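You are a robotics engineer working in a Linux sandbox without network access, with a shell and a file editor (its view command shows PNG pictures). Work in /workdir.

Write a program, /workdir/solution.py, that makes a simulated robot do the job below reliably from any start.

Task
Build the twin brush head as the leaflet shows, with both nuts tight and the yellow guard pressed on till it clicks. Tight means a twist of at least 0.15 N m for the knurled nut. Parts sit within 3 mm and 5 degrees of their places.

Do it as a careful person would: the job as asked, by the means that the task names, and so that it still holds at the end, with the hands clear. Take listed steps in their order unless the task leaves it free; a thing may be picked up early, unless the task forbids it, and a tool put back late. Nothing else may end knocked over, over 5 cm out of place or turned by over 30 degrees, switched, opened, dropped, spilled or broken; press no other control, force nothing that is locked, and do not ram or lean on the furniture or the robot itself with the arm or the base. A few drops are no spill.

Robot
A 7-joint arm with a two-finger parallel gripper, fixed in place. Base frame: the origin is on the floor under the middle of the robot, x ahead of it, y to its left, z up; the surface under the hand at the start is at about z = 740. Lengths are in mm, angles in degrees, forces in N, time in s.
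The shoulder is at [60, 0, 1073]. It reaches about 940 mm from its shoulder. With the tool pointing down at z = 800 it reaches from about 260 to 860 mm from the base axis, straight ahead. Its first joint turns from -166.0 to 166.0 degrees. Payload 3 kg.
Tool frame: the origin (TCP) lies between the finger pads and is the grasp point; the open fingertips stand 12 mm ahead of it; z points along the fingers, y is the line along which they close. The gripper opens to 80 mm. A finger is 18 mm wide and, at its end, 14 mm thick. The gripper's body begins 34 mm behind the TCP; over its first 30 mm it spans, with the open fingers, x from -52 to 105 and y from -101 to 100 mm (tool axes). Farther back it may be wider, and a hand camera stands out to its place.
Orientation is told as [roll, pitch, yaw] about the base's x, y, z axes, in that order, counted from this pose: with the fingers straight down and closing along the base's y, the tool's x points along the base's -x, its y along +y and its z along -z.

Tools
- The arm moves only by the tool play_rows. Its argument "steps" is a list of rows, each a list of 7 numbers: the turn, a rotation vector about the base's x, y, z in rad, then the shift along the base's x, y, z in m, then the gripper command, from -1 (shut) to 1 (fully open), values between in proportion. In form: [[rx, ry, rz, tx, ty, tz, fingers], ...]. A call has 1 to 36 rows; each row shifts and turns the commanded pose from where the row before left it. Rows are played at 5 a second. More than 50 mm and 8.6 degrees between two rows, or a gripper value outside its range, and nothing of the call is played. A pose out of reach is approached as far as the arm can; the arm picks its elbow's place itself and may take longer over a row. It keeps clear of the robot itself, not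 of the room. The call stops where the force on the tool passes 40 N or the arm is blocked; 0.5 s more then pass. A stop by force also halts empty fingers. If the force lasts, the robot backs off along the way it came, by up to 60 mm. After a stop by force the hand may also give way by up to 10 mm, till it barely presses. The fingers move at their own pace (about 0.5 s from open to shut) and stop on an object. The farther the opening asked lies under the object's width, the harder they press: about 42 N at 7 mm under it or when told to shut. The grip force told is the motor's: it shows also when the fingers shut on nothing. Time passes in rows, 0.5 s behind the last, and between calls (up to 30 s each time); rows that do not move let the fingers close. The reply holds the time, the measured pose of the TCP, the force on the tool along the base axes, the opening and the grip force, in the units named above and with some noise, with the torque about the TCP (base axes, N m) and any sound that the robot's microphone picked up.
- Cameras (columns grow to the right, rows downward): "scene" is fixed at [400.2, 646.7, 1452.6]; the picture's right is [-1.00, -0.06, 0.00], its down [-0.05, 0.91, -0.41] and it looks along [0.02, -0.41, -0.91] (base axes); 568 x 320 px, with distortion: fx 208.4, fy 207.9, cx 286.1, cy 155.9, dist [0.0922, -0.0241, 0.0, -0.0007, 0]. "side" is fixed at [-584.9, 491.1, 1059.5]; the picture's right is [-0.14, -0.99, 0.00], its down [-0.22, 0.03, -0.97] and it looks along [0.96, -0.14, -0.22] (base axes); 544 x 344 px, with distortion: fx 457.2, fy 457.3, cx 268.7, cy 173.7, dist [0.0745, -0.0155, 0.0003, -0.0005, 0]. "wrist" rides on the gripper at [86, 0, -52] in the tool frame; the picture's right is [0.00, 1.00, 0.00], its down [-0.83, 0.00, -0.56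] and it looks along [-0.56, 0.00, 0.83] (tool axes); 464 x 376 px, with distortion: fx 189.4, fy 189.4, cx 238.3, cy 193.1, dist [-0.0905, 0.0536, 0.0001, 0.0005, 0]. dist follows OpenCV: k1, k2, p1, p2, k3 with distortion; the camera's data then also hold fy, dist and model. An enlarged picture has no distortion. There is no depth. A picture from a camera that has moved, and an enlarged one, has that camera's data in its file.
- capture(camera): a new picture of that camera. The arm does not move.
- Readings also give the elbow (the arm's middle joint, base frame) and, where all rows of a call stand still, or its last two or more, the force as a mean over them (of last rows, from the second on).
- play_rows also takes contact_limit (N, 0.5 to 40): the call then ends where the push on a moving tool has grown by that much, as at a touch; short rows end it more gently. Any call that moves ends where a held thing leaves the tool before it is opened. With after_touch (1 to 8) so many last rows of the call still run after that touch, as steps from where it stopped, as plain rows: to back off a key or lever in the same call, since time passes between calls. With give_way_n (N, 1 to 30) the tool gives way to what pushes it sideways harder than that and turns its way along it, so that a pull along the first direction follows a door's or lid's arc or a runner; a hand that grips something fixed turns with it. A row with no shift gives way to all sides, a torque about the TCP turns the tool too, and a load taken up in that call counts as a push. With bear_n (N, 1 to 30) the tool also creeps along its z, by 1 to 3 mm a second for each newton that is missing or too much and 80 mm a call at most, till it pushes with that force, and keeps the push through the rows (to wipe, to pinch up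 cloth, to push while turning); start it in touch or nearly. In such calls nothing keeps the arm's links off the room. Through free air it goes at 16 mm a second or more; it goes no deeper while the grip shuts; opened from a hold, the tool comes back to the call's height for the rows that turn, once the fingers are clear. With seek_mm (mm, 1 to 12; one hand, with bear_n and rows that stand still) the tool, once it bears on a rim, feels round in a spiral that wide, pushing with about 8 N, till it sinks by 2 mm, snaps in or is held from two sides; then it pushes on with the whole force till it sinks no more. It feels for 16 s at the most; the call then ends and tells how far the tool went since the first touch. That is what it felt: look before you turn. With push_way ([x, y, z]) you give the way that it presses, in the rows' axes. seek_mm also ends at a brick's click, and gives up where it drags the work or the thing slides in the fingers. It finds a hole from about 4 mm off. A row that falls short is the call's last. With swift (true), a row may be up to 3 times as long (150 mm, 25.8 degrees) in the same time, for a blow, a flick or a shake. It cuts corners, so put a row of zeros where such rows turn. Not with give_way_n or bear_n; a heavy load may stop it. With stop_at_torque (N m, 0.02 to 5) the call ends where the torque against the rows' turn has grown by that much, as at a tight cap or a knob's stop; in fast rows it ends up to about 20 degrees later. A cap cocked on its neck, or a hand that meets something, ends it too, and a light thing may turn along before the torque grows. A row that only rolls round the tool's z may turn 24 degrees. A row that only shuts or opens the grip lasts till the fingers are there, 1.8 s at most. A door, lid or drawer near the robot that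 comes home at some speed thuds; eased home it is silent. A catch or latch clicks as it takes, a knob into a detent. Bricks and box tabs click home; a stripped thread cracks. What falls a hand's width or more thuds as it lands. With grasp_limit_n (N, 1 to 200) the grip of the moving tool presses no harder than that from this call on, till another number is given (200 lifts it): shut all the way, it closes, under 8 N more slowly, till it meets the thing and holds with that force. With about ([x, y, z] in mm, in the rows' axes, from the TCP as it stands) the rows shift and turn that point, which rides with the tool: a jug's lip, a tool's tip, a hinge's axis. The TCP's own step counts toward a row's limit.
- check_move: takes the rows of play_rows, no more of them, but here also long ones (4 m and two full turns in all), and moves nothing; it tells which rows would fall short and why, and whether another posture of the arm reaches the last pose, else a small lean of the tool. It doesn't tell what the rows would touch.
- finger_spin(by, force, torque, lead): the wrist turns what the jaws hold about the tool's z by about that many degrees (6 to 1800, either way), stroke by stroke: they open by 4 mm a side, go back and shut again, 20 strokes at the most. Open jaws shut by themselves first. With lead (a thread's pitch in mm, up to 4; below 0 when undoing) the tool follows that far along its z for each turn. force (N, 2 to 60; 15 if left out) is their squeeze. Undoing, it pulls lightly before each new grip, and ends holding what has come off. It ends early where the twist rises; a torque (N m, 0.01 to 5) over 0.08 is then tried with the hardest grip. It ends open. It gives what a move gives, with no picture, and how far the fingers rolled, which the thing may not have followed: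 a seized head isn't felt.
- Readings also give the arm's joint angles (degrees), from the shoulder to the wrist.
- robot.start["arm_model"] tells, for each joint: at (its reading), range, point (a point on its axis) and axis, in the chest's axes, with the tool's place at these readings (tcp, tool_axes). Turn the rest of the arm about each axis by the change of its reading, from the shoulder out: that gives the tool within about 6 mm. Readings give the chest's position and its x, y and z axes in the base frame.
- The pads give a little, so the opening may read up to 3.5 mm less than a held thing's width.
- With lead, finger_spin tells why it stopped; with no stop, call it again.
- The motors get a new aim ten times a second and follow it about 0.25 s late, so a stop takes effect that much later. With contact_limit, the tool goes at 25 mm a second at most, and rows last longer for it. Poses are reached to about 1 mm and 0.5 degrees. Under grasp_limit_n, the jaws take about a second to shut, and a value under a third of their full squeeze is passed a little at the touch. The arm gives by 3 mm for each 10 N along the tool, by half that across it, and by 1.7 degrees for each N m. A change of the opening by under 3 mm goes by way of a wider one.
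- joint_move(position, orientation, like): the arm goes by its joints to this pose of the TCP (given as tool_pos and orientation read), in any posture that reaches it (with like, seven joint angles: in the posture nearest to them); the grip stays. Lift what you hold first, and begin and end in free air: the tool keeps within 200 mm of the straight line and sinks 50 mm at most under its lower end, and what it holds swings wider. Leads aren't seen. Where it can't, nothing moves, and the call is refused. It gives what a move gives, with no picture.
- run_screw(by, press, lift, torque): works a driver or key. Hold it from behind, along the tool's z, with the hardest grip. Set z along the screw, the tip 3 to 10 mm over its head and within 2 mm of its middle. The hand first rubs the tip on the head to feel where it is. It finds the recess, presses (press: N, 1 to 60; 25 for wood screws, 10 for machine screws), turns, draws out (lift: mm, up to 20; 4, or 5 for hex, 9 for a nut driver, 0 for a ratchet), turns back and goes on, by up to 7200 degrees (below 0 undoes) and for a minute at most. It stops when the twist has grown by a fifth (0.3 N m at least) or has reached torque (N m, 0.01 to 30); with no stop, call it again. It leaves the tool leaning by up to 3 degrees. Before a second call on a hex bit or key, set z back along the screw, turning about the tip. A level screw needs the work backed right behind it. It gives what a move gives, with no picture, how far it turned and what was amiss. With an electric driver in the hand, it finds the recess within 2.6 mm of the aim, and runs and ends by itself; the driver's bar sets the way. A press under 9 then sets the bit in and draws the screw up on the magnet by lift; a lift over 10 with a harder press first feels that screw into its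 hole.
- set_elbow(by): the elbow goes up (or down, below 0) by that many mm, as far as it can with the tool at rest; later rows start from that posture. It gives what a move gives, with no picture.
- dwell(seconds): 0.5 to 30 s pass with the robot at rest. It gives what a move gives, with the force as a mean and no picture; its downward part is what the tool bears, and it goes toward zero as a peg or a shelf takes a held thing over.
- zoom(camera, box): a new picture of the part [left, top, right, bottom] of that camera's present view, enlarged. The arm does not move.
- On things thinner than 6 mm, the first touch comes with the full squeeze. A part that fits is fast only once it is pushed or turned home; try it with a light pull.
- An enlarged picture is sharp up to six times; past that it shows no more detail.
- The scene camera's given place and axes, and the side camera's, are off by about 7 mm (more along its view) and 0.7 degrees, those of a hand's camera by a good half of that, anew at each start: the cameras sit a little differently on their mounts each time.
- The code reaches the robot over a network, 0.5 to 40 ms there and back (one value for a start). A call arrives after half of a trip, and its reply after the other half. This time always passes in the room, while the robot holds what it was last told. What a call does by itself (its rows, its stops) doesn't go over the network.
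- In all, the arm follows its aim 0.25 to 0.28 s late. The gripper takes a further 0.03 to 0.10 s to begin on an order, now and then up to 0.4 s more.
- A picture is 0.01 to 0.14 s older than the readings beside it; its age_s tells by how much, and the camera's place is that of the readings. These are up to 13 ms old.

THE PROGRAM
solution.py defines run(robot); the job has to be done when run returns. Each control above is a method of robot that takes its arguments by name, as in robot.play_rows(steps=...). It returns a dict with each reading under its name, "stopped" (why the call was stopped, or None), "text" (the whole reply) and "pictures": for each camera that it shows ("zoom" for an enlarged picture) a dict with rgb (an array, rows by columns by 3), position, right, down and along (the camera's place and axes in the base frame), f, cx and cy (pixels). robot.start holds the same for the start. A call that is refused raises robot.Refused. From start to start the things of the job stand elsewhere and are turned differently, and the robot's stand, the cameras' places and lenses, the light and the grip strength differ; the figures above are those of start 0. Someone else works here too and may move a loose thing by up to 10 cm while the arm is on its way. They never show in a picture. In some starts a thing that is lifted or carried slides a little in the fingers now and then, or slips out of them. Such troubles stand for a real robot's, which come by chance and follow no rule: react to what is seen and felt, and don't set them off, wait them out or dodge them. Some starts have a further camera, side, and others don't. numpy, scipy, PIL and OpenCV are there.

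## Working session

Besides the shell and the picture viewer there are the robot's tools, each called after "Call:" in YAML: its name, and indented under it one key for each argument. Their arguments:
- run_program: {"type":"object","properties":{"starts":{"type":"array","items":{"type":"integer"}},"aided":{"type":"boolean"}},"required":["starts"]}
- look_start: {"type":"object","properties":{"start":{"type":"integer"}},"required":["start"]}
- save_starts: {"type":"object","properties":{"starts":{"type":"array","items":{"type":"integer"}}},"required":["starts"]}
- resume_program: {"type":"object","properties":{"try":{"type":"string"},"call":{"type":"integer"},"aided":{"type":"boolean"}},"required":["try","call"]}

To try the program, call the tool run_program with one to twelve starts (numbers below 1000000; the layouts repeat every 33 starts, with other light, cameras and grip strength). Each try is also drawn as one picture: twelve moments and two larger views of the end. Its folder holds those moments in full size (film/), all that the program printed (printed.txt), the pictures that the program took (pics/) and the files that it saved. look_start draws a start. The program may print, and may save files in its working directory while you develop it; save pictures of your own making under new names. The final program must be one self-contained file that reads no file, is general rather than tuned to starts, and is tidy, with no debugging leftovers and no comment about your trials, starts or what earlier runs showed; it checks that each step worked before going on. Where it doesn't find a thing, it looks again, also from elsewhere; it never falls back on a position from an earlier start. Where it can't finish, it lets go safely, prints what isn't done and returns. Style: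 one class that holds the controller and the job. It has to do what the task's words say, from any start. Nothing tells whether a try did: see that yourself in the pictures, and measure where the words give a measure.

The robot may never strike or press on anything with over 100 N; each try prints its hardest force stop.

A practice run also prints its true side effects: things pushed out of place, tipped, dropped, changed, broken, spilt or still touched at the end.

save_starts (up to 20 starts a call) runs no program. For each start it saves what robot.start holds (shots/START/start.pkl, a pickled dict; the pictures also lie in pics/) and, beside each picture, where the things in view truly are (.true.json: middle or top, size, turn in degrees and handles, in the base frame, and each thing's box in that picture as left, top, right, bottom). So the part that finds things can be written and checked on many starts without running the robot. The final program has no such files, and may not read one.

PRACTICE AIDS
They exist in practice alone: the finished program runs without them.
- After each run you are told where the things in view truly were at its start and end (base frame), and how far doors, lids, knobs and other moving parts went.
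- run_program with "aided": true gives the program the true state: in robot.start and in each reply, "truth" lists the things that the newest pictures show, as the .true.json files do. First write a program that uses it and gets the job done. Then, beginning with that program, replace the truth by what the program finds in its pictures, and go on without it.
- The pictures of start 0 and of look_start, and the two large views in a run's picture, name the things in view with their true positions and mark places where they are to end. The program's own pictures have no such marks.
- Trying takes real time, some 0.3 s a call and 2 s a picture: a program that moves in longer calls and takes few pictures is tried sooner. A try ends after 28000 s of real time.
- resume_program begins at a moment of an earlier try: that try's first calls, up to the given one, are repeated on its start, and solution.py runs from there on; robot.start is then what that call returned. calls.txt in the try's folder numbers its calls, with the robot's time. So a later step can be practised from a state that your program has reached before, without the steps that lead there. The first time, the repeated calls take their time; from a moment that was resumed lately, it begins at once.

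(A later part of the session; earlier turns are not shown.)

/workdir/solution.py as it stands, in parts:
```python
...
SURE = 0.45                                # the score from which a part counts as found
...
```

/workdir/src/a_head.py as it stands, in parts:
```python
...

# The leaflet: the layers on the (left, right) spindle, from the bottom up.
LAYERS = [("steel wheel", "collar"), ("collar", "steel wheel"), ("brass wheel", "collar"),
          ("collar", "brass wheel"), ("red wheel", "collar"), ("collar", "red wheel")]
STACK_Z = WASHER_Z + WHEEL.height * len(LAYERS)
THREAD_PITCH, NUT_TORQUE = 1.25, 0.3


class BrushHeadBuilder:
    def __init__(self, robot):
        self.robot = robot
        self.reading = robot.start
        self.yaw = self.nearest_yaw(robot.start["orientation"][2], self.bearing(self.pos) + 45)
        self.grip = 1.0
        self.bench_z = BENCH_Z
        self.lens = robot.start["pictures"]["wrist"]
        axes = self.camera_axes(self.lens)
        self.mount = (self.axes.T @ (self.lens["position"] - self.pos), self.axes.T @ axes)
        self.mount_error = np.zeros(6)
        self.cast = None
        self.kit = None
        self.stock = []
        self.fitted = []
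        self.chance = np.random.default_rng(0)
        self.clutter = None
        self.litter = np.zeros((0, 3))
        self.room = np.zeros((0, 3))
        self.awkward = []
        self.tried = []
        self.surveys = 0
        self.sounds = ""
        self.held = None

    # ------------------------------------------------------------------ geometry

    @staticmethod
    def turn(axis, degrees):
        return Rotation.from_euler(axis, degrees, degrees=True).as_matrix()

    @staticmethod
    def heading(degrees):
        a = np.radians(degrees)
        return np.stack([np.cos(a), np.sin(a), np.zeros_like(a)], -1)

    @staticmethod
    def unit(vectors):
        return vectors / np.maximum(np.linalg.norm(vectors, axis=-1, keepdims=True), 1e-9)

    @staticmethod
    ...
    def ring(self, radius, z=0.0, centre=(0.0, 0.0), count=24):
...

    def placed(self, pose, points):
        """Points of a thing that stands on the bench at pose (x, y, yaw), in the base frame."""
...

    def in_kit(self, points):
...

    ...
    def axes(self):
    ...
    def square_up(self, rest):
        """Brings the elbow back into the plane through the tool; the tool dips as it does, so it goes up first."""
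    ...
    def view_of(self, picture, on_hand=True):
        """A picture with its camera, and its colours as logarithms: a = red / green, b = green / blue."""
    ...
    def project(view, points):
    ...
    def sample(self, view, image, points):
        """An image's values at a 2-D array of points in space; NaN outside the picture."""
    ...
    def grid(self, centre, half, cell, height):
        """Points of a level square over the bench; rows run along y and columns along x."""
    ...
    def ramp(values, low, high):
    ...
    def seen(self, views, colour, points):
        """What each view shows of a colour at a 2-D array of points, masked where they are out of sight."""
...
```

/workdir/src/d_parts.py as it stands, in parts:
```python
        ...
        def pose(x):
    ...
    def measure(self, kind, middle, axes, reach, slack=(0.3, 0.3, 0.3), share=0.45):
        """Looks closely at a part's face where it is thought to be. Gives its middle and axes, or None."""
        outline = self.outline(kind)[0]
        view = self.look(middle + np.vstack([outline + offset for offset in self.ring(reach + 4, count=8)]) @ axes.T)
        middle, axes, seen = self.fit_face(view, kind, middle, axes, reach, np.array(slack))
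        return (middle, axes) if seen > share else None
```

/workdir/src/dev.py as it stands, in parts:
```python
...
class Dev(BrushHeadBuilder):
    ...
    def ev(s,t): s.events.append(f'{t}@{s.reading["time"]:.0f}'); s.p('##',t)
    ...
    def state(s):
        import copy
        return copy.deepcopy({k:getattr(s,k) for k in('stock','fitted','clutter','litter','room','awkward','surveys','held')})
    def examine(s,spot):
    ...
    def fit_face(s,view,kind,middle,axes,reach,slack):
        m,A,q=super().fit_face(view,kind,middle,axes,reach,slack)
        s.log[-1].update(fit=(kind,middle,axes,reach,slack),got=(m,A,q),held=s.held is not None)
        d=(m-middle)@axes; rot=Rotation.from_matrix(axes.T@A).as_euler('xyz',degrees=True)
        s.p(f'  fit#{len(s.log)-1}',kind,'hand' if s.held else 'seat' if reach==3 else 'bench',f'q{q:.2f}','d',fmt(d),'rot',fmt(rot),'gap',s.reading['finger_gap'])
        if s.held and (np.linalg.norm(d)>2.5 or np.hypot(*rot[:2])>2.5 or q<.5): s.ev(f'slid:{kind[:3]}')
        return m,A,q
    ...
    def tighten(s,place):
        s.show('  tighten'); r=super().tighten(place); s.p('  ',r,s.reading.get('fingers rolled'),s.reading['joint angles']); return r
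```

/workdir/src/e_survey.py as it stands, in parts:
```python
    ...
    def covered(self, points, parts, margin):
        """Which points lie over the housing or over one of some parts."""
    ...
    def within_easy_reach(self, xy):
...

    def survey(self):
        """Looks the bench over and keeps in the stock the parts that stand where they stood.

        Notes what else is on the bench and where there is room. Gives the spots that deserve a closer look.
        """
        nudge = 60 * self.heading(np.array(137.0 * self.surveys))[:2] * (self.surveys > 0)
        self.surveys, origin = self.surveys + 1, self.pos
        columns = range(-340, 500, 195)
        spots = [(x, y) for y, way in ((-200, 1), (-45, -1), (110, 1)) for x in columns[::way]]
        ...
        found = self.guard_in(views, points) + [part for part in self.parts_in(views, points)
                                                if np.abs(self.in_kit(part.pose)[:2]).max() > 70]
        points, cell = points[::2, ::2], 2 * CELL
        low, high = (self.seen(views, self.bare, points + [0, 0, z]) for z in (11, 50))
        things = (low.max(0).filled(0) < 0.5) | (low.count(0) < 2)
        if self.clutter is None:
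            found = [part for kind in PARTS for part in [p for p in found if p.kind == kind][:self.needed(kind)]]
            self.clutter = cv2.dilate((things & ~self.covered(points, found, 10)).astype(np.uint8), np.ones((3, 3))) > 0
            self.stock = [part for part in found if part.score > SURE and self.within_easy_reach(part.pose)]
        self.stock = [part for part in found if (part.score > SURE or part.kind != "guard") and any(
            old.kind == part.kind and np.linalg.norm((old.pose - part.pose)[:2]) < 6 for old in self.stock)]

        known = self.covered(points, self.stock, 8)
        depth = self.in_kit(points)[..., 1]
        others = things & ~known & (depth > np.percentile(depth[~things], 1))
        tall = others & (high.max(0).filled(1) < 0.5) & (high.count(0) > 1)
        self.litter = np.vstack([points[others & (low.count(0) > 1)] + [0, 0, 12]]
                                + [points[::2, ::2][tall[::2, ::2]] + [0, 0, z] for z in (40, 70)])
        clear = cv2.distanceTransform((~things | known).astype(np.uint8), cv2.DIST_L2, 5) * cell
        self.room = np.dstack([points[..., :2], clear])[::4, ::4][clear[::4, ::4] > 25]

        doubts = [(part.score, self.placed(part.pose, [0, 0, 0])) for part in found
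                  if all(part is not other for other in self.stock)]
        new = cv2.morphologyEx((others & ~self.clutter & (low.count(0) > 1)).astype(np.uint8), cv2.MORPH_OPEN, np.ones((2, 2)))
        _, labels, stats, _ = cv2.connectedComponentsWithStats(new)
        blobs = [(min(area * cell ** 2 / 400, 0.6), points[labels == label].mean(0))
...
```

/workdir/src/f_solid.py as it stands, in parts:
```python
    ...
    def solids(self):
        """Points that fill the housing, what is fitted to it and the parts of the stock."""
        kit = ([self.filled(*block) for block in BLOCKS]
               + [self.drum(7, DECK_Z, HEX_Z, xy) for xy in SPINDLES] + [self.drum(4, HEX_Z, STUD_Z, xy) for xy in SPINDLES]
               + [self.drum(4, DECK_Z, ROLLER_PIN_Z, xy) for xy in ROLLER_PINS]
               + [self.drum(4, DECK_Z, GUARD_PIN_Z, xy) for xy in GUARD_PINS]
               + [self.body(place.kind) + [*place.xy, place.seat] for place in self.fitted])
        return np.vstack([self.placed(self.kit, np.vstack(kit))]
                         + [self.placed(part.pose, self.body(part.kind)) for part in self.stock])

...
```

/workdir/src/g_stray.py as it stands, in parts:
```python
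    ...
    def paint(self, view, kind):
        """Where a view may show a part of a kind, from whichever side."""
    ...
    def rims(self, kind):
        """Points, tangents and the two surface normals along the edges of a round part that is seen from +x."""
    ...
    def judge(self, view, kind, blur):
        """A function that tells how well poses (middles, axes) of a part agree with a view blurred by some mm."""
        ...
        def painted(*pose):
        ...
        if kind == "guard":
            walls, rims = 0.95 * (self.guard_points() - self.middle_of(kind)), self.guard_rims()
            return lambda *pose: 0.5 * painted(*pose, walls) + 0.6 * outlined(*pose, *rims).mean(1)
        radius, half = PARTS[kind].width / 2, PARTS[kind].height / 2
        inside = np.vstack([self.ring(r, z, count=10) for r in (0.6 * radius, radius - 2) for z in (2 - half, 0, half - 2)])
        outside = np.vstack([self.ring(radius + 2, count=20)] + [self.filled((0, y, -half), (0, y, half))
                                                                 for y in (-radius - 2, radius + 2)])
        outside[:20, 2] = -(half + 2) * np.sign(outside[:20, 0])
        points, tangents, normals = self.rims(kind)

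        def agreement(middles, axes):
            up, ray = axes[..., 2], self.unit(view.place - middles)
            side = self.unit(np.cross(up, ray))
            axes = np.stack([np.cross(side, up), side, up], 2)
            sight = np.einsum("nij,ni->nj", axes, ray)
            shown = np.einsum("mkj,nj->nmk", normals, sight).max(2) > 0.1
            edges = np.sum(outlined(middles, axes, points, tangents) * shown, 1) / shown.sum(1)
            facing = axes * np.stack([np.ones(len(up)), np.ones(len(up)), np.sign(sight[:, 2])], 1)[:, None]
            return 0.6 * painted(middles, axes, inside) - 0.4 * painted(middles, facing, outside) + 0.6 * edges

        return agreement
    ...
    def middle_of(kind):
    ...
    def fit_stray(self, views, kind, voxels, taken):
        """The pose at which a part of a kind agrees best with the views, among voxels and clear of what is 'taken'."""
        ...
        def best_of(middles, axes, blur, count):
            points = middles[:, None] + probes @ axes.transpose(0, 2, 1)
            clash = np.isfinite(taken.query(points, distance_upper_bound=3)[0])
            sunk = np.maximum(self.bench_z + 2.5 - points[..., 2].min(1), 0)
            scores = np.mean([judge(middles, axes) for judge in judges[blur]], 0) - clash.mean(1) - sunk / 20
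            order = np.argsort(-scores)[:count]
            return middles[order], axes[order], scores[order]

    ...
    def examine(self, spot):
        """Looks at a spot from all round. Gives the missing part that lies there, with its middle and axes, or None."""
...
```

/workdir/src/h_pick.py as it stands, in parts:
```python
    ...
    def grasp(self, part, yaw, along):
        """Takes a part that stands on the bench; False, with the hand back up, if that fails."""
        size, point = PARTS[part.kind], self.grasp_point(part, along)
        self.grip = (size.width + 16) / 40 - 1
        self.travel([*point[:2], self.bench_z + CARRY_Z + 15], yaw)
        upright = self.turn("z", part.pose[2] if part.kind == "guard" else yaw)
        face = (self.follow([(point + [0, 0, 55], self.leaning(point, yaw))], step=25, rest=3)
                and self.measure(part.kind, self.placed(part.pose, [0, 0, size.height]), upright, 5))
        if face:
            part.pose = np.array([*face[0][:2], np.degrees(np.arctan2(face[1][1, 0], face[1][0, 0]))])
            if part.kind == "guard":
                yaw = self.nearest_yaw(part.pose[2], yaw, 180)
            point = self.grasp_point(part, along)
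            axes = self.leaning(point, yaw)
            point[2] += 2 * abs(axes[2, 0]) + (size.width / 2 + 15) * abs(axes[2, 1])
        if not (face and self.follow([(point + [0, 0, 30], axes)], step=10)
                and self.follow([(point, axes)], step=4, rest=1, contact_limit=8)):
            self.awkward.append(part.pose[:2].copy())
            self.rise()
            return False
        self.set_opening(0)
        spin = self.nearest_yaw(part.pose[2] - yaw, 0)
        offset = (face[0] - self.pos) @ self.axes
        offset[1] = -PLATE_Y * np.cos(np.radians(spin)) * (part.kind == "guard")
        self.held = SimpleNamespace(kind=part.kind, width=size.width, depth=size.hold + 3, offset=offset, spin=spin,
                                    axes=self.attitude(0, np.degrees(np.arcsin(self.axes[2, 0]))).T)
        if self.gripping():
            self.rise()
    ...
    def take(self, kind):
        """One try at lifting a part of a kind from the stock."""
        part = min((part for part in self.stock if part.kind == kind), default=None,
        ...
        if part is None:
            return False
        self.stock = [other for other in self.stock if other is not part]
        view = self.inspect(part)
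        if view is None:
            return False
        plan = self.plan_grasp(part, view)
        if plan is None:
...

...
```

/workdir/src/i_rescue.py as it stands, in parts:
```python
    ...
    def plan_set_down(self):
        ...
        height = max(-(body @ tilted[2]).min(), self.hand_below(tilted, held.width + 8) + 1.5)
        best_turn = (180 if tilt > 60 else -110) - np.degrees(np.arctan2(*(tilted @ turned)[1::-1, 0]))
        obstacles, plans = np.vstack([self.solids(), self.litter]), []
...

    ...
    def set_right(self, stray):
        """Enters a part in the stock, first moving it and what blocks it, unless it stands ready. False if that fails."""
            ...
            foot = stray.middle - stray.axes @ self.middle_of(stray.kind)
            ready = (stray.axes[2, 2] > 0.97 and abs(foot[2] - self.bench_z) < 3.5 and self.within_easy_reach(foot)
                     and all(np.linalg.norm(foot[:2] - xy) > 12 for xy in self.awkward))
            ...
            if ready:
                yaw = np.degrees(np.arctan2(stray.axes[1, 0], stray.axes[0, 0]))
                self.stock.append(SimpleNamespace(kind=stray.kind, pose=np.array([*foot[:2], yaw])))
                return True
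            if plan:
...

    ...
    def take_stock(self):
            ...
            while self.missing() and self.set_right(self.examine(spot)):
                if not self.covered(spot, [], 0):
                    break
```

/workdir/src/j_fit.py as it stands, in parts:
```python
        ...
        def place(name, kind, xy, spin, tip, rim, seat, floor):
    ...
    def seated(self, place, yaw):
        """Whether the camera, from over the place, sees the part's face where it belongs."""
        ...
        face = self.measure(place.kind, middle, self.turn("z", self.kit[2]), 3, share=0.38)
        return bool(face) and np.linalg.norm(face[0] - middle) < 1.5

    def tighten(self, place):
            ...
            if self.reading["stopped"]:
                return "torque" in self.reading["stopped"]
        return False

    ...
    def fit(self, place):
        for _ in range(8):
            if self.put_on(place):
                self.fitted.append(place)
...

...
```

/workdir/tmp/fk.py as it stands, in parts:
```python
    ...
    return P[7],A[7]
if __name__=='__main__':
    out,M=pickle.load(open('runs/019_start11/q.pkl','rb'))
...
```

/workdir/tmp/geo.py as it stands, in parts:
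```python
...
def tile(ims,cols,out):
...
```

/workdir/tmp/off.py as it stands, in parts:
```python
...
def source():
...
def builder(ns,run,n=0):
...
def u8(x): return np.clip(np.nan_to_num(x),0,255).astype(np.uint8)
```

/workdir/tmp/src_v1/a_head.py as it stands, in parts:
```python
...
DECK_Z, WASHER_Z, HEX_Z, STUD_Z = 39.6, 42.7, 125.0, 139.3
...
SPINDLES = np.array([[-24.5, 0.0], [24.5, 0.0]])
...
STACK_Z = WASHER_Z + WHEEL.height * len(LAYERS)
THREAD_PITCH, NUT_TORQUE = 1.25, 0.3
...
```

```bash
cd /workdir && cat > tmp/ex.py <<'E'
import sys,time; sys.path.insert(0,'tmp')
from off import *
ns=source(); NS=ns['SimpleNamespace']; np.set_printoptions(suppress=True,precision=2,linewidth=200)
def case(run,i,cache={}):
    if run not in cache: cache.clear(); cache[run]=builder(ns,run)
    b,L=cache[run]; l=L[i]
    for k,v in l['state'].items(): setattr(b,k,v)
    V=[b.view_of(x['pic']) for x in L[i:i+l['views']]]
    return b,V,l['spot']
def crop(b,v,c,half=28,size=240,P=None):
    u=b.project(v,c); s=half*v.focal[0]/np.linalg.norm(v.place-c); k=size/2/s
    M=np.array([[k,0,size/2-k*u[0]],[0,k,size/2-k*u[1]]]); im=u8((cv2.warpAffine(v.rgb,M,(size,size),flags=cv2.INTER_CUBIC).clip(0)/255)**.8*255).copy()
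    if P is not None:
        for p in b.project(v,P): cv2.circle(im,tuple(np.rint(M@[*p,1]).astype(int)),1,(255,0,255),-1)
    return im
E
cat > tmp/e1.py <<'E'
exec(open('tmp/ex.py').read()); ims=[]
for run,i,xy in (('runs/018_start2',198,(-220.2,-35.3)),('runs/018_start3',30,(248.2,150.9))):
    b,V,spot=case(run,i); c=b.placed(b.kit,[*xy,10.5])
    for v in (V*2)[:4]:
        ims.append(crop(b,v,c))
    for v in (V*2)[:4]:
        p=b.paint(v,'nut'); w=NS(**vars(v)); w.rgb=np.dstack([p*255]*3).astype(np.float32); ims.append(crop(b,w,c,P=c+b.rims('nut')[0]))
tile(ims,4,'tmp/v.png')
E
python3 tmp/e1.py
```

```text
(no output)
```

View /workdir/tmp/v.png

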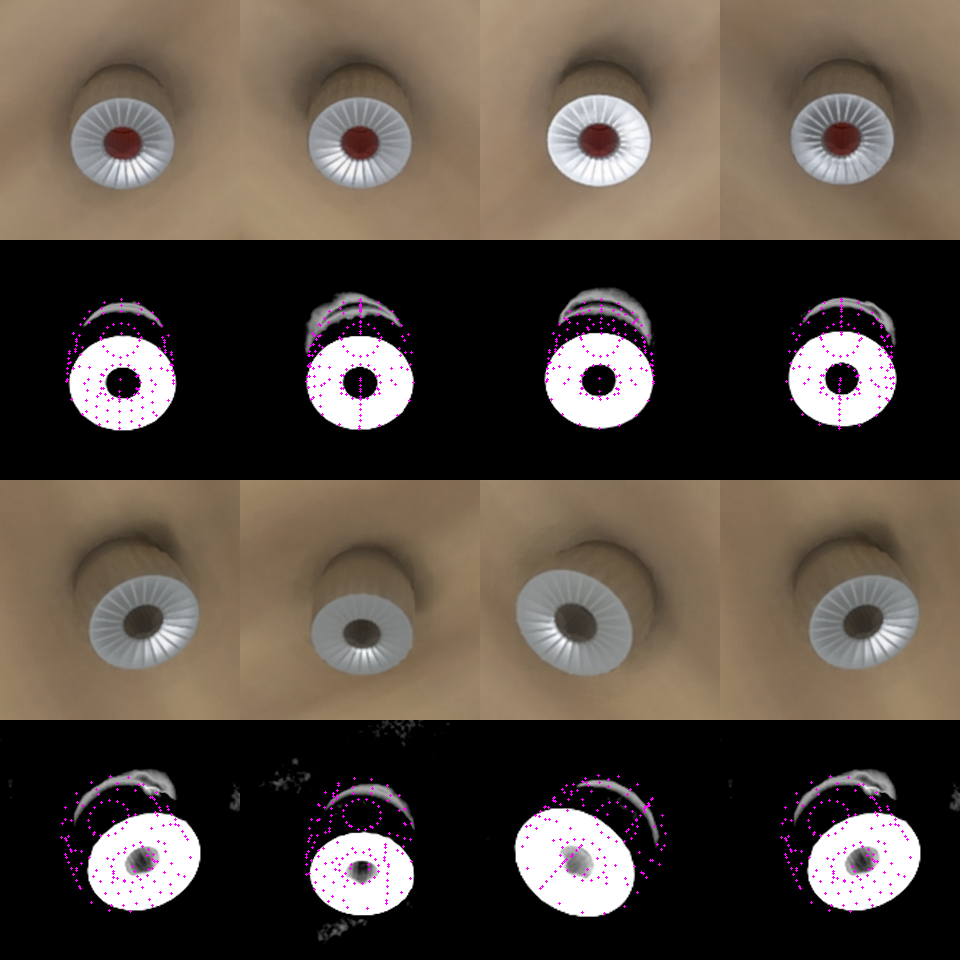

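```bash
cd /workdir && python3 - <<'E'
s=open('src/g_stray.py').read()
s=s.replace('''            return 0.6 * painted(middles, axes, inside) - 0.4 * painted(middles, facing, outside) + 0.6 * edges
''','''            mirrored = self.ramp(np.abs(up[:, 2]), 0.7, 0.9) * (kind == "nut")   # the side of a standing nut shows the bench
            filled = (1 - mirrored) * painted(middles, axes, inside) + mirrored * 0.9 * painted(middles, facing, face)
            return 0.6 * filled - 0.4 * painted(middles, facing, outside) + 0.6 * edges
''')
s=s.replace('''        points, tangents, normals = self.rims(kind)

''','''        face = np.vstack([self.ring(share * radius, half, count=10) for share in (0.55, 0.75)])
        points, tangents, normals = self.rims(kind)

''')
s=s.replace('''            sunk = np.maximum(self.bench_z + 2.5 - points[..., 2].min(1), 0)
            scores = np.mean([judge(middles, axes) for judge in judges[blur]], 0) - clash.mean(1) - sunk / 20
''','''            lowest, slant = points[..., 2].min(1) - self.bench_z - 3.5, axes[:, 2, 2] ** 2
            resting = np.exp(-np.minimum(lowest ** 2, (lowest - DECK_Z) ** 2) / 6 - 50 * slant * (1 - slant))
            scores = (np.mean([judge(middles, axes) for judge in judges[blur]], 0)
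                      - clash.mean(1) + np.minimum(lowest + 1, 0) / 20 + 0.06 * resting)
''')
open('src/g_stray.py','w').write(s)
E
cat > tmp/e2.py <<'E'
exec(open('tmp/ex.py').read())
def fit(b,V,spot,kinds):
    housing=np.linalg.norm(spot[:2]-b.kit[:2])<1
    reach,height=(108,160) if housing else (40,160 if b.covered(spot,[],25) else 60)
    vox=np.stack([b.grid(spot,reach,4,z) for z in range(4,height,4)]); taken=ns['cKDTree'](b.solids())
    return [b.fit_stray(V,k,vox,taken) for k in kinds]
if __name__=='__main__':
  for n,idx in ((2,(181,198,202,206,210,214)),(3,(23,26,30,37,95,196)),(5,(207,211,215,219)),(8,(154,158,162,166,170))):
    for i in idx:
        b,V,spot=case(f'runs/018_start{n}',i)
        print(n,i,[(round(f.score,2),b.in_kit(f.middle).round(1).tolist(),f.axes[2,2].round(2)) if f.score else 0 for f in fit(b,V,spot,['nut','nut'])].__repr__().replace('np.float64',''))
E
python3 tmp/e2.py; python3 tmp/s1.py | grep -i "nut"
```

```text
2 181 [((0.87), [-24.4, -0.1, 137.6], (1.0)), ((0.87), [-24.6, -0.3, 137.8], (1.0))]
2 198 [((0.96), [-220.5, -35.0, 10.3], (1.0)), ((0.96), [-220.5, -34.8, 10.4], (1.0))]
2 202 [((0.87), [-240.6, -72.4, 12.1], (-0.01)), ((0.86), [-240.5, -72.2, 12.4], (-0.01))]
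2 206 [((0.95), [-231.2, -20.6, 10.7], (1.0)), ((0.95), [-231.3, -20.3, 10.7], (1.0))]
2 210 [((0.86), [-229.7, 6.7, 12.4], (-0.02)), ((0.86), [-229.6, 7.0, 12.3], (0.0))]
2 214 [((0.96), [-204.4, -96.4, 10.4], (1.0)), ((0.96), [-204.3, -96.5, 10.8], (1.0))]
3 23 [((0.75), [358.7, -74.2, 9.7], (-1.0)), ((0.75), [358.9, -74.2, 9.7], (-1.0))]
3 26 [((0.74), [140.1, -183.4, 9.7], (-1.0)), ((0.74), [140.2, -182.9, 9.5], (-1.0))]
3 30 [((0.95), [248.6, 152.7, 10.8], (1.0)), ((0.95), [248.4, 152.4, 11.0], (1.0))]
3 37 [((0.49), [42.0, 93.2, 51.0], (0.03)), ((0.48), [42.1, 93.5, 51.3], (0.03))]
3 95 [((0.95), [248.2, 152.7, 10.8], (1.0)), ((0.95), [248.4, 152.7, 10.7], (1.0))]
3 196 [((0.46), [40.9, 90.2, 50.9], (-0.0)), ((0.46), [41.2, 90.0, 50.7], (-0.02))]
5 207 [((0.96), [-219.6, -39.2, 10.5], (1.0)), ((0.96), [-219.5, -39.4, 10.2], (1.0))]
5 211 [((0.92), [-223.2, -33.1, 12.1], (0.01)), ((0.93), [-223.3, -33.2, 12.6], (0.0))]
5 215 [((0.95), [-237.9, -32.2, 10.6], (1.0)), ((0.95), [-238.0, -32.0, 10.9], (1.0))]
5 219 [((0.93), [-235.3, -45.3, 12.4], (0.03)), ((0.93), [-235.2, -45.3, 12.5], (0.03))]
8 154 [((0.95), [-140.5, -183.6, 10.6], (1.0)), ((0.95), [-140.1, -184.2, 10.6], (1.0))]
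8 158 [((0.9), [-214.4, -175.4, 12.7], (0.03)), ((0.9), [-214.3, -175.4, 12.8], (0.02))]
8 162 [((0.95), [-215.3, -174.0, 10.5], (1.0)), ((0.95), [-215.1, -174.4, 10.6], (1.0))]
8 166 [((0.92), [-163.2, -183.1, 12.1], (0.01)), ((0.91), [-163.3, -182.9, 12.2], (0.03))]
8 170 [((0.95), [-155.7, -169.6, 10.3], (1.0)), ((0.95), [-155.6, -169.6, 10.9], (1.0))]
14 69 nut 17 | brass wheel [  4.5 -44.5  27.6] 117 st0.00 br0.56 re0.00 ro0.00 nu0.00 co0.00 2.9s
15 66 nut 90 | nut [0.4 0.6 0.4] 87 st0.38 br0.00 re0.00 ro0.61 nu0.90 co0.57 10.3s
15 69 nut 90 | nut [0.4 0.2 0.6] 93 st0.42 br0.00 re0.00 ro0.64 nu0.86 co0.52 11.8s
```

```bash
cd /workdir && python3 - <<'E'
def sub(f,*pairs):
    s=open(f'src/{f}.py').read()
    for a,b in pairs:
        assert a in s,(f,a)
        s=s.replace(a,b)
    open(f'src/{f}.py','w').write(s)
sub('d_parts',('''        """Looks closely at a part's face where it is thought to be. Gives its middle and axes, or None."""''','''        """Looks closely at a part's face where it is thought to be; None unless a share of its outline is seen."""'''),
 ("        return (middle, axes) if seen > share else None","        return SimpleNamespace(middle=middle, axes=axes, seen=seen, view=view) if seen.mean() > share else None"))
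sub('h_pick',("[*face[0][:2], np.degrees(np.arctan2(face[1][1, 0], face[1][0, 0]))]","[*face.middle[:2], self.yaw_of(face.axes)]"),
 ("face[0]","face.middle"),("face[1]","face.axes"),
 ('''            self.awkward.append(part.pose[:2].copy())
            self.set_right(self.examine(self.placed(part.pose, self.middle_of(kind) * [1, 1, 0])))
''','''            self.relocate(part)
'''))
sub('a_head',('''    @staticmethod
    def nearest_yaw''','''    @staticmethod
    def yaw_of(axes):
        return float(np.degrees(np.arctan2(axes[1, 0], axes[0, 0])))

    @staticmethod
    def nearest_yaw'''),
 ("        self.litter = np.zeros((0, 3))\n","        self.leaflet = np.zeros((0, 3))\n        self.litter = np.zeros((0, 3))\n"),
 ("THREAD_PITCH, NUT_TORQUE = 1.25, 0.3\n","THREAD_PITCH, NUT_TORQUE, TIGHT = 1.25, 0.3, 0.18\n"),
 ("# The leaflet: the layers on the (left, right) spindle, from the bottom up.\n","# The leaflet leans back behind the housing. It gives the layers on the (left, right) spindle, from the bottom up.\nLEAFLET_LEDGE, LEAFLET_SLOPE, LEAFLET_TOP = 18.0, 1.6, 230.0\n"))
sub('i_rescue',("np.degrees(np.arctan2(*(tilted @ turned)[1::-1, 0]))","self.yaw_of(tilted @ turned)"),
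 ('''                yaw = np.degrees(np.arctan2(stray.axes[1, 0], stray.axes[0, 0]))
                self.stock.append(SimpleNamespace(kind=stray.kind, pose=np.array([*foot[:2], yaw])))
''','''                self.stock.append(SimpleNamespace(kind=stray.kind, pose=np.array([*foot[:2], self.yaw_of(stray.axes)])))
'''),
 ('''            ready = (stray.axes''','''            if stray.kind == "nut" and cdist([self.in_kit(foot)], np.c_[SPINDLES, [STACK_Z] * 2]).min() < 6:
                raise RuntimeError("a nut is stuck on its stud")
            ready = (stray.axes'''),
 ('''        self.stock = [other for other in self.stock if other is not part]
        self.awkward.append(part.pose[:2].copy())
        return self.set_right(SimpleNamespace(kind=part.kind, middle=self.placed(part.pose, self.middle_of(part.kind)),
                                              axes=self.turn("z", part.pose[2])))
''','''        self.room = self.room[np.linalg.norm(self.room[:, :2] - point[:2], axis=1) > 260]
        return self.relocate(part)

    def relocate(self, part):
        """Moves a standing part to a free spot."""
        self.stock = [other for other in self.stock if other is not part]
        self.awkward.append(part.pose[:2].copy())
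        return self.set_right(SimpleNamespace(kind=part.kind, middle=self.placed(part.pose, self.middle_of(part.kind)),
                                              axes=self.turn("z", part.pose[2])))
'''),
 ('''                if not self.covered(spot, [], 0):
                    break
''','''                if not self.covered(spot, [], 0):
                    break
        for part in self.stock:
            if any(part is other for other in self.stock) and not self.within_easy_reach(part.pose):
                self.relocate(part)
'''))
sub('e_survey',("            self.stock = [part for part in found if part.score > SURE and self.within_easy_reach(part.pose)]\n",
 "            self.leaflet = self.leaflet_in(points, things & ~self.covered(points, found, 10) & (low.count(0) > 1))\n            self.stock = [part for part in found if part.score > SURE]\n"),
 ('''        tall = others & (high.max(0).filled(1) < 0.5) & (high.count(0) > 1)
''','''        tall = others & (high.max(0).filled(1) < 0.5) & (high.count(0) > 1)
        tall &= np.isinf(cKDTree(self.leaflet[:, :2]).query(points[..., :2], distance_upper_bound=LEAFLET_LEDGE + 15)[0])
'''),
 ('''    def survey(self):''','''    def leaflet_in(self, points, things):
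        """Points on the slope of the leaflet, taken to be the largest thing behind the housing."""
        cells = self.in_kit(points)
        _, labels, stats, _ = cv2.connectedComponentsWithStats((things & (cells[..., 1] > 140)).astype(np.uint8))
        if stats[1:, 4].max(initial=0) < 500:
            return np.zeros((0, 3))
        cells = cells[labels == 1 + stats[1:, 4].argmax()]
        foot = np.percentile(cells[:, 1], 1)
        left, right = np.percentile(cells[cells[:, 1] < foot + 40, 0], (0.5, 99.5))
        sheet = self.filled((left, 0, 0), (right, 0, LEAFLET_TOP), 8)
        sheet[:, 1] = foot + LEAFLET_LEDGE + sheet[:, 2] / LEAFLET_SLOPE
        return self.placed(self.kit, sheet)

    def survey(self):'''))
sub('f_solid',("Points that fill the housing, what is fitted to it and the parts of the stock.","Points that fill the housing, what is fitted to it, the leaflet and the parts of the stock."),
 ("np.vstack([self.placed(self.kit, np.vstack(kit))]","np.vstack([self.placed(self.kit, np.vstack(kit)), self.leaflet]"))
sub('j_fit',("        return bool(face) and np.linalg.norm(face[0] - middle) < 1.5\n",'''        if not face or np.linalg.norm(face.middle - middle) > 2.2:
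            return False
        if "wheel" in place.kind:
            bristles = np.stack([middle + self.ring(radius, -1) for radius in (15, 19, 23)])
            return np.nan_to_num(self.sample(face.view, self.paint(face.view, place.kind), bristles)).mean() > 0.65
        return np.mean(np.split(face.seen, 2)[0] if place.kind == "collar" else face.seen) > 0.5
'''),
 ('''                return "torque" in self.reading["stopped"]
''','''                twist = re.search(r"([\\d.]+) N m", self.reading["stopped"])
                if float(twist[1]) >= TIGHT if twist else "torque" in self.reading["stopped"]:
                    return True
                if not twist:
                    break
'''),("        for _ in range(8):\n            if self.put_on","        for _ in range(6):\n            if self.put_on"))
sub('dev',("f'q{q:.2f}'","f'q{q[:48].mean():.2f}/{q[48:].mean():.2f}'"),("or q<.5)","or q.mean()<.5)"),("'awkward','surveys'","'awkward','tried','leaflet','surveys'"),
 ("s.reading['joint angles']); return r","s.reading['joint angles'],s.reading['stopped']); return r\n    def square_up(s,rest):\n        j=s.reading['joint angles'][2]; super().square_up(rest); s.p('  squared',j,s.reading['joint angles'][2])\n    def seated(s,*a):\n        r=super().seated(*a)\n        if not r: s.ev('unseated')\n        return r"))
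E
sed -i "s/    cv2.line(im,px((-500,200)).*/    for p in b.in_kit(b.leaflet): cv2.circle(im,px(p),1,(0,160,0),-1)\n    print(run,b.in_kit(b.leaflet).min(0),b.in_kit(b.leaflet).max(0))/" tmp/lm.py; python3 tmp/lm.py runs/018_start7 runs/018_start1 runs/018_start3 runs/018_start8
python3 - <<'E'
exec(open('tmp/e2.py').read().split("if __name__")[0])
for n,xy in ((10,(369,-21)),(11,(308,-61)),(11,(115,-61)),(10,(254,-184)),(13,(205,-54))):
    b,L=builder(ns,f'runs/017_start{n}'); c=b.placed(b.kit,[*xy,10])
    V=[b.view_of(l['pic']) for l in L if l['tag']=='survey'][-15:]
    V=sorted(V,key=lambda v:np.abs(b.project(v,c)/v.rgb.shape[1::-1]-.5).max())[:4]
    print(n,[(round(f.score,2),b.in_kit(f.middle).round(1).tolist(),f.axes[2,2].round(2)) for f in fit(b,V,c,['nut','nut'])])
E
```

```text
runs/018_start7 [-206.92173854  200.4492379     0.        ] [210.17998118 344.1992379  230.        ]
runs/018_start1 [-259.79029555  220.17878446    0.        ] [156.80864    363.92878446 230.        ]
runs/018_start3 [-147.8046291   226.89891956    0.        ] [270.01196869 370.64891956 230.        ]
runs/018_start8 [-290.50037271  203.30958348    0.        ] [130.93320966 347.05958348 230.        ]
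10 [(np.float64(0.94), [370.2, -20.2, 10.7], np.float64(-1.0)), (np.float64(0.94), [370.4, -20.3, 10.8], np.float64(-1.0))]
11 [(np.float64(0.9), [307.2, -62.3, 11.1], np.float64(-1.0)), (np.float64(0.9), [306.9, -62.4, 10.9], np.float64(-1.0))]
11 [(np.float64(0.95), [114.0, -61.4, 11.1], np.float64(-1.0)), (np.float64(0.95), [113.9, -61.4, 10.9], np.float64(-1.0))]
10 [(np.float64(0.95), [255.3, -184.6, 10.3], np.float64(1.0)), (np.float64(0.95), [255.3, -184.8, 10.1], np.float64(1.0))]
13 [(np.float64(0.97), [204.5, -54.0, 10.4], np.float64(1.0)), (np.float64(0.97), [204.7, -54.1, 10.6], np.float64(1.0))]
```

View /workdir/tmp/v.png

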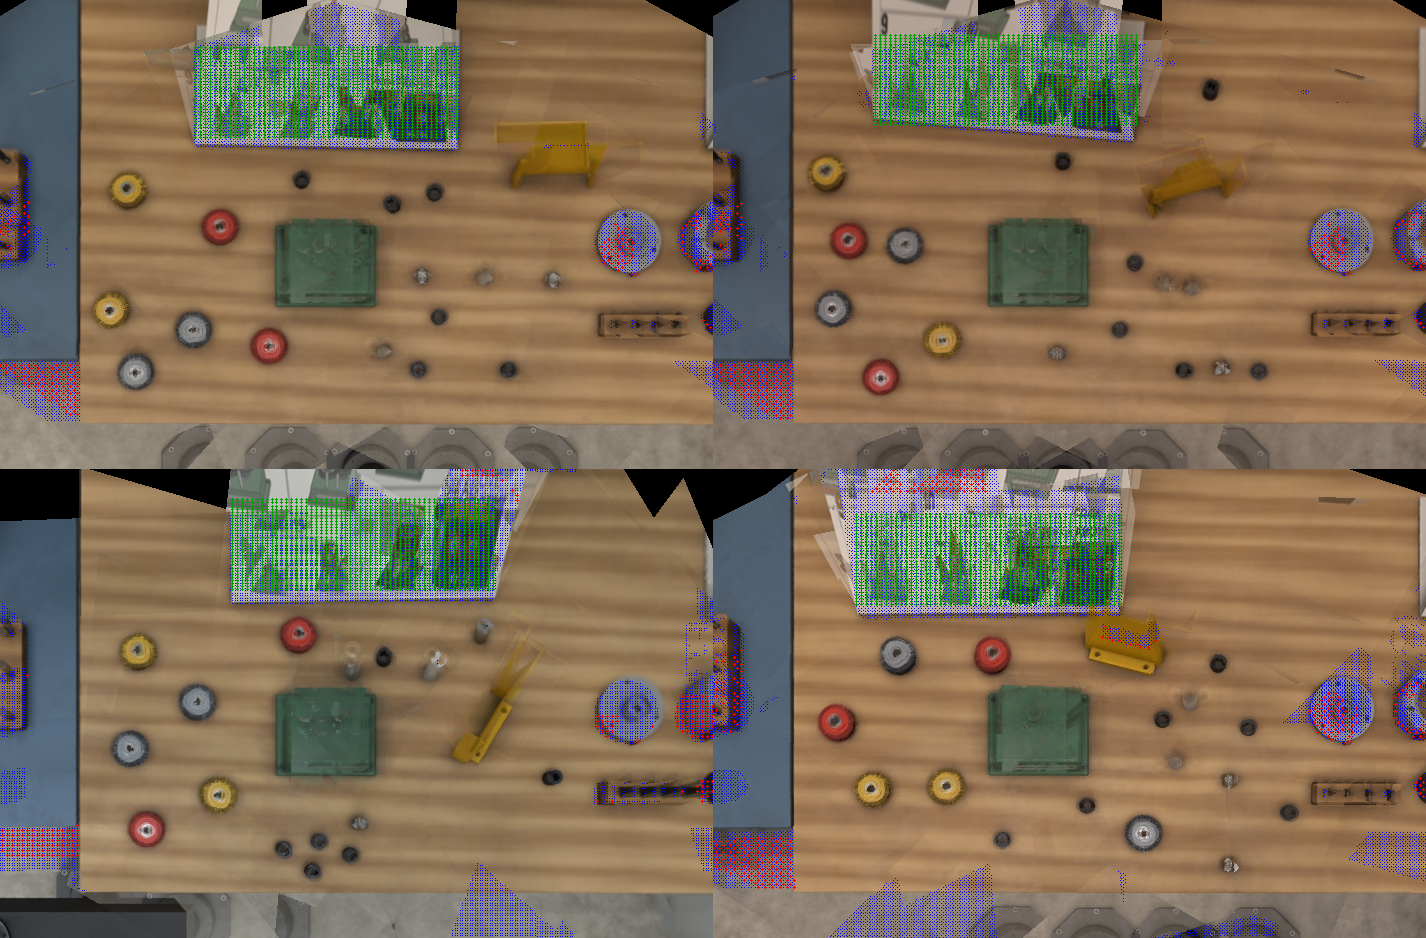

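```bash
cd /workdir && ls && ls src tmp | head -120 && wc -l src/*.py && cat mk.sh && cat tmp/drops.py && cat tmp/full.py
```

```text
__pycache__
mk.sh
pics
runs
shots
solution.py
src
start0
tmp
src:
a_head.py
b_edges.py
c_cal.py
d_parts.py
dev.py
e_survey.py
f_solid.py
g_stray.py
h_pick.py
i_rescue.py
j_fit.py

tmp:
G.pkl
a.png
a1.py
a2.py
a3.py
a4.py
a5.py
a6.py
a7.py
cal.py
drops.py
e1.py
e2.py
ex.py
fits.py
fk.py
full.py
geo.py
grid.py
hv.py
lib0.py
lm.py
m0.png
m1.png
m1.py
m2.py
mont.py
off.py
prof.py
rad.py
s1.py
s2.py
s3.py
se.py
src_v1
stat.py
sv.py
t1.py
t10.py
t11.py
t12.py
t2.py
t3.py
t5.py
t6.py
t7.py
t8.py
t9.py
v.png
x1.py
x2.py
x3.py
x4.py
x5.py
x6.py
x7.py
x8.py
  394 src/a_head.py
   28 src/b_edges.py
   59 src/c_cal.py
   73 src/d_parts.py
  101 src/dev.py
  154 src/e_survey.py
   71 src/f_solid.py
  167 src/g_stray.py
  141 src/h_pick.py
  202 src/i_rescue.py
  148 src/j_fit.py
 1538 total
cd /workdir; cat src/[a-y]_*.py src/dev.py $1 > solution.py; python3 -m py_compile solution.py
import random
SEED=1; COUNT=3
class Drop(Dev):
    inject=None; stage=None
    def __init__(s,robot):
        super().__init__(robot)
        s.rnd=random.Random(int(np.abs(np.array(robot.start['pictures']['scene']['position'])*[1,7,13]).sum()*10)+SEED)
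        s.plan=set(s.rnd.sample(range(12),COUNT-1)+[s.rnd.choice([12,13,14,15,16,16])])
    def fit(s,place):
        if len(s.fitted) in s.plan:
            r=s.rnd.random()
            s.inject=('carry',-s.rnd.choice([1,2,3,4])) if r<.35 else ('rise',s.rnd.uniform(.2,.9)) if r<.7 else ('carry',s.rnd.uniform(0,.6))
        super().fit(place)
    def play(s,rows,**o):
        if s.inject is not None and s.held is not None and s.inject[0]==s.stage:
            k=s.inject[1]; k=max(0,len(rows)+k) if k<0 else min(len(rows)-1,int(k*len(rows)))
            w=(PARTS[s.held.kind].width+14)/40-1
            rows=[list(r) for r in rows]
            for r in rows[k:]: r[6]=w
            s.ev(f'DROP:{s.held.kind[:3]}'); s.p(s.inject); s.grip=w; s.inject=None
        return super().play(rows,**o)
    def rise(s,extra=0,rest=0):
        s.stage='rise'; super().rise(extra,rest); s.stage=None
    def carry(s,*a):
        s.stage='carry'; r=super().carry(*a); s.stage=None; return r
def run(robot):
    b=Drop(robot)
    try: b.build()
    finally: b.save()
def run(robot):
    b=Dev(robot)
    try: b.build()
    finally: b.save()
```

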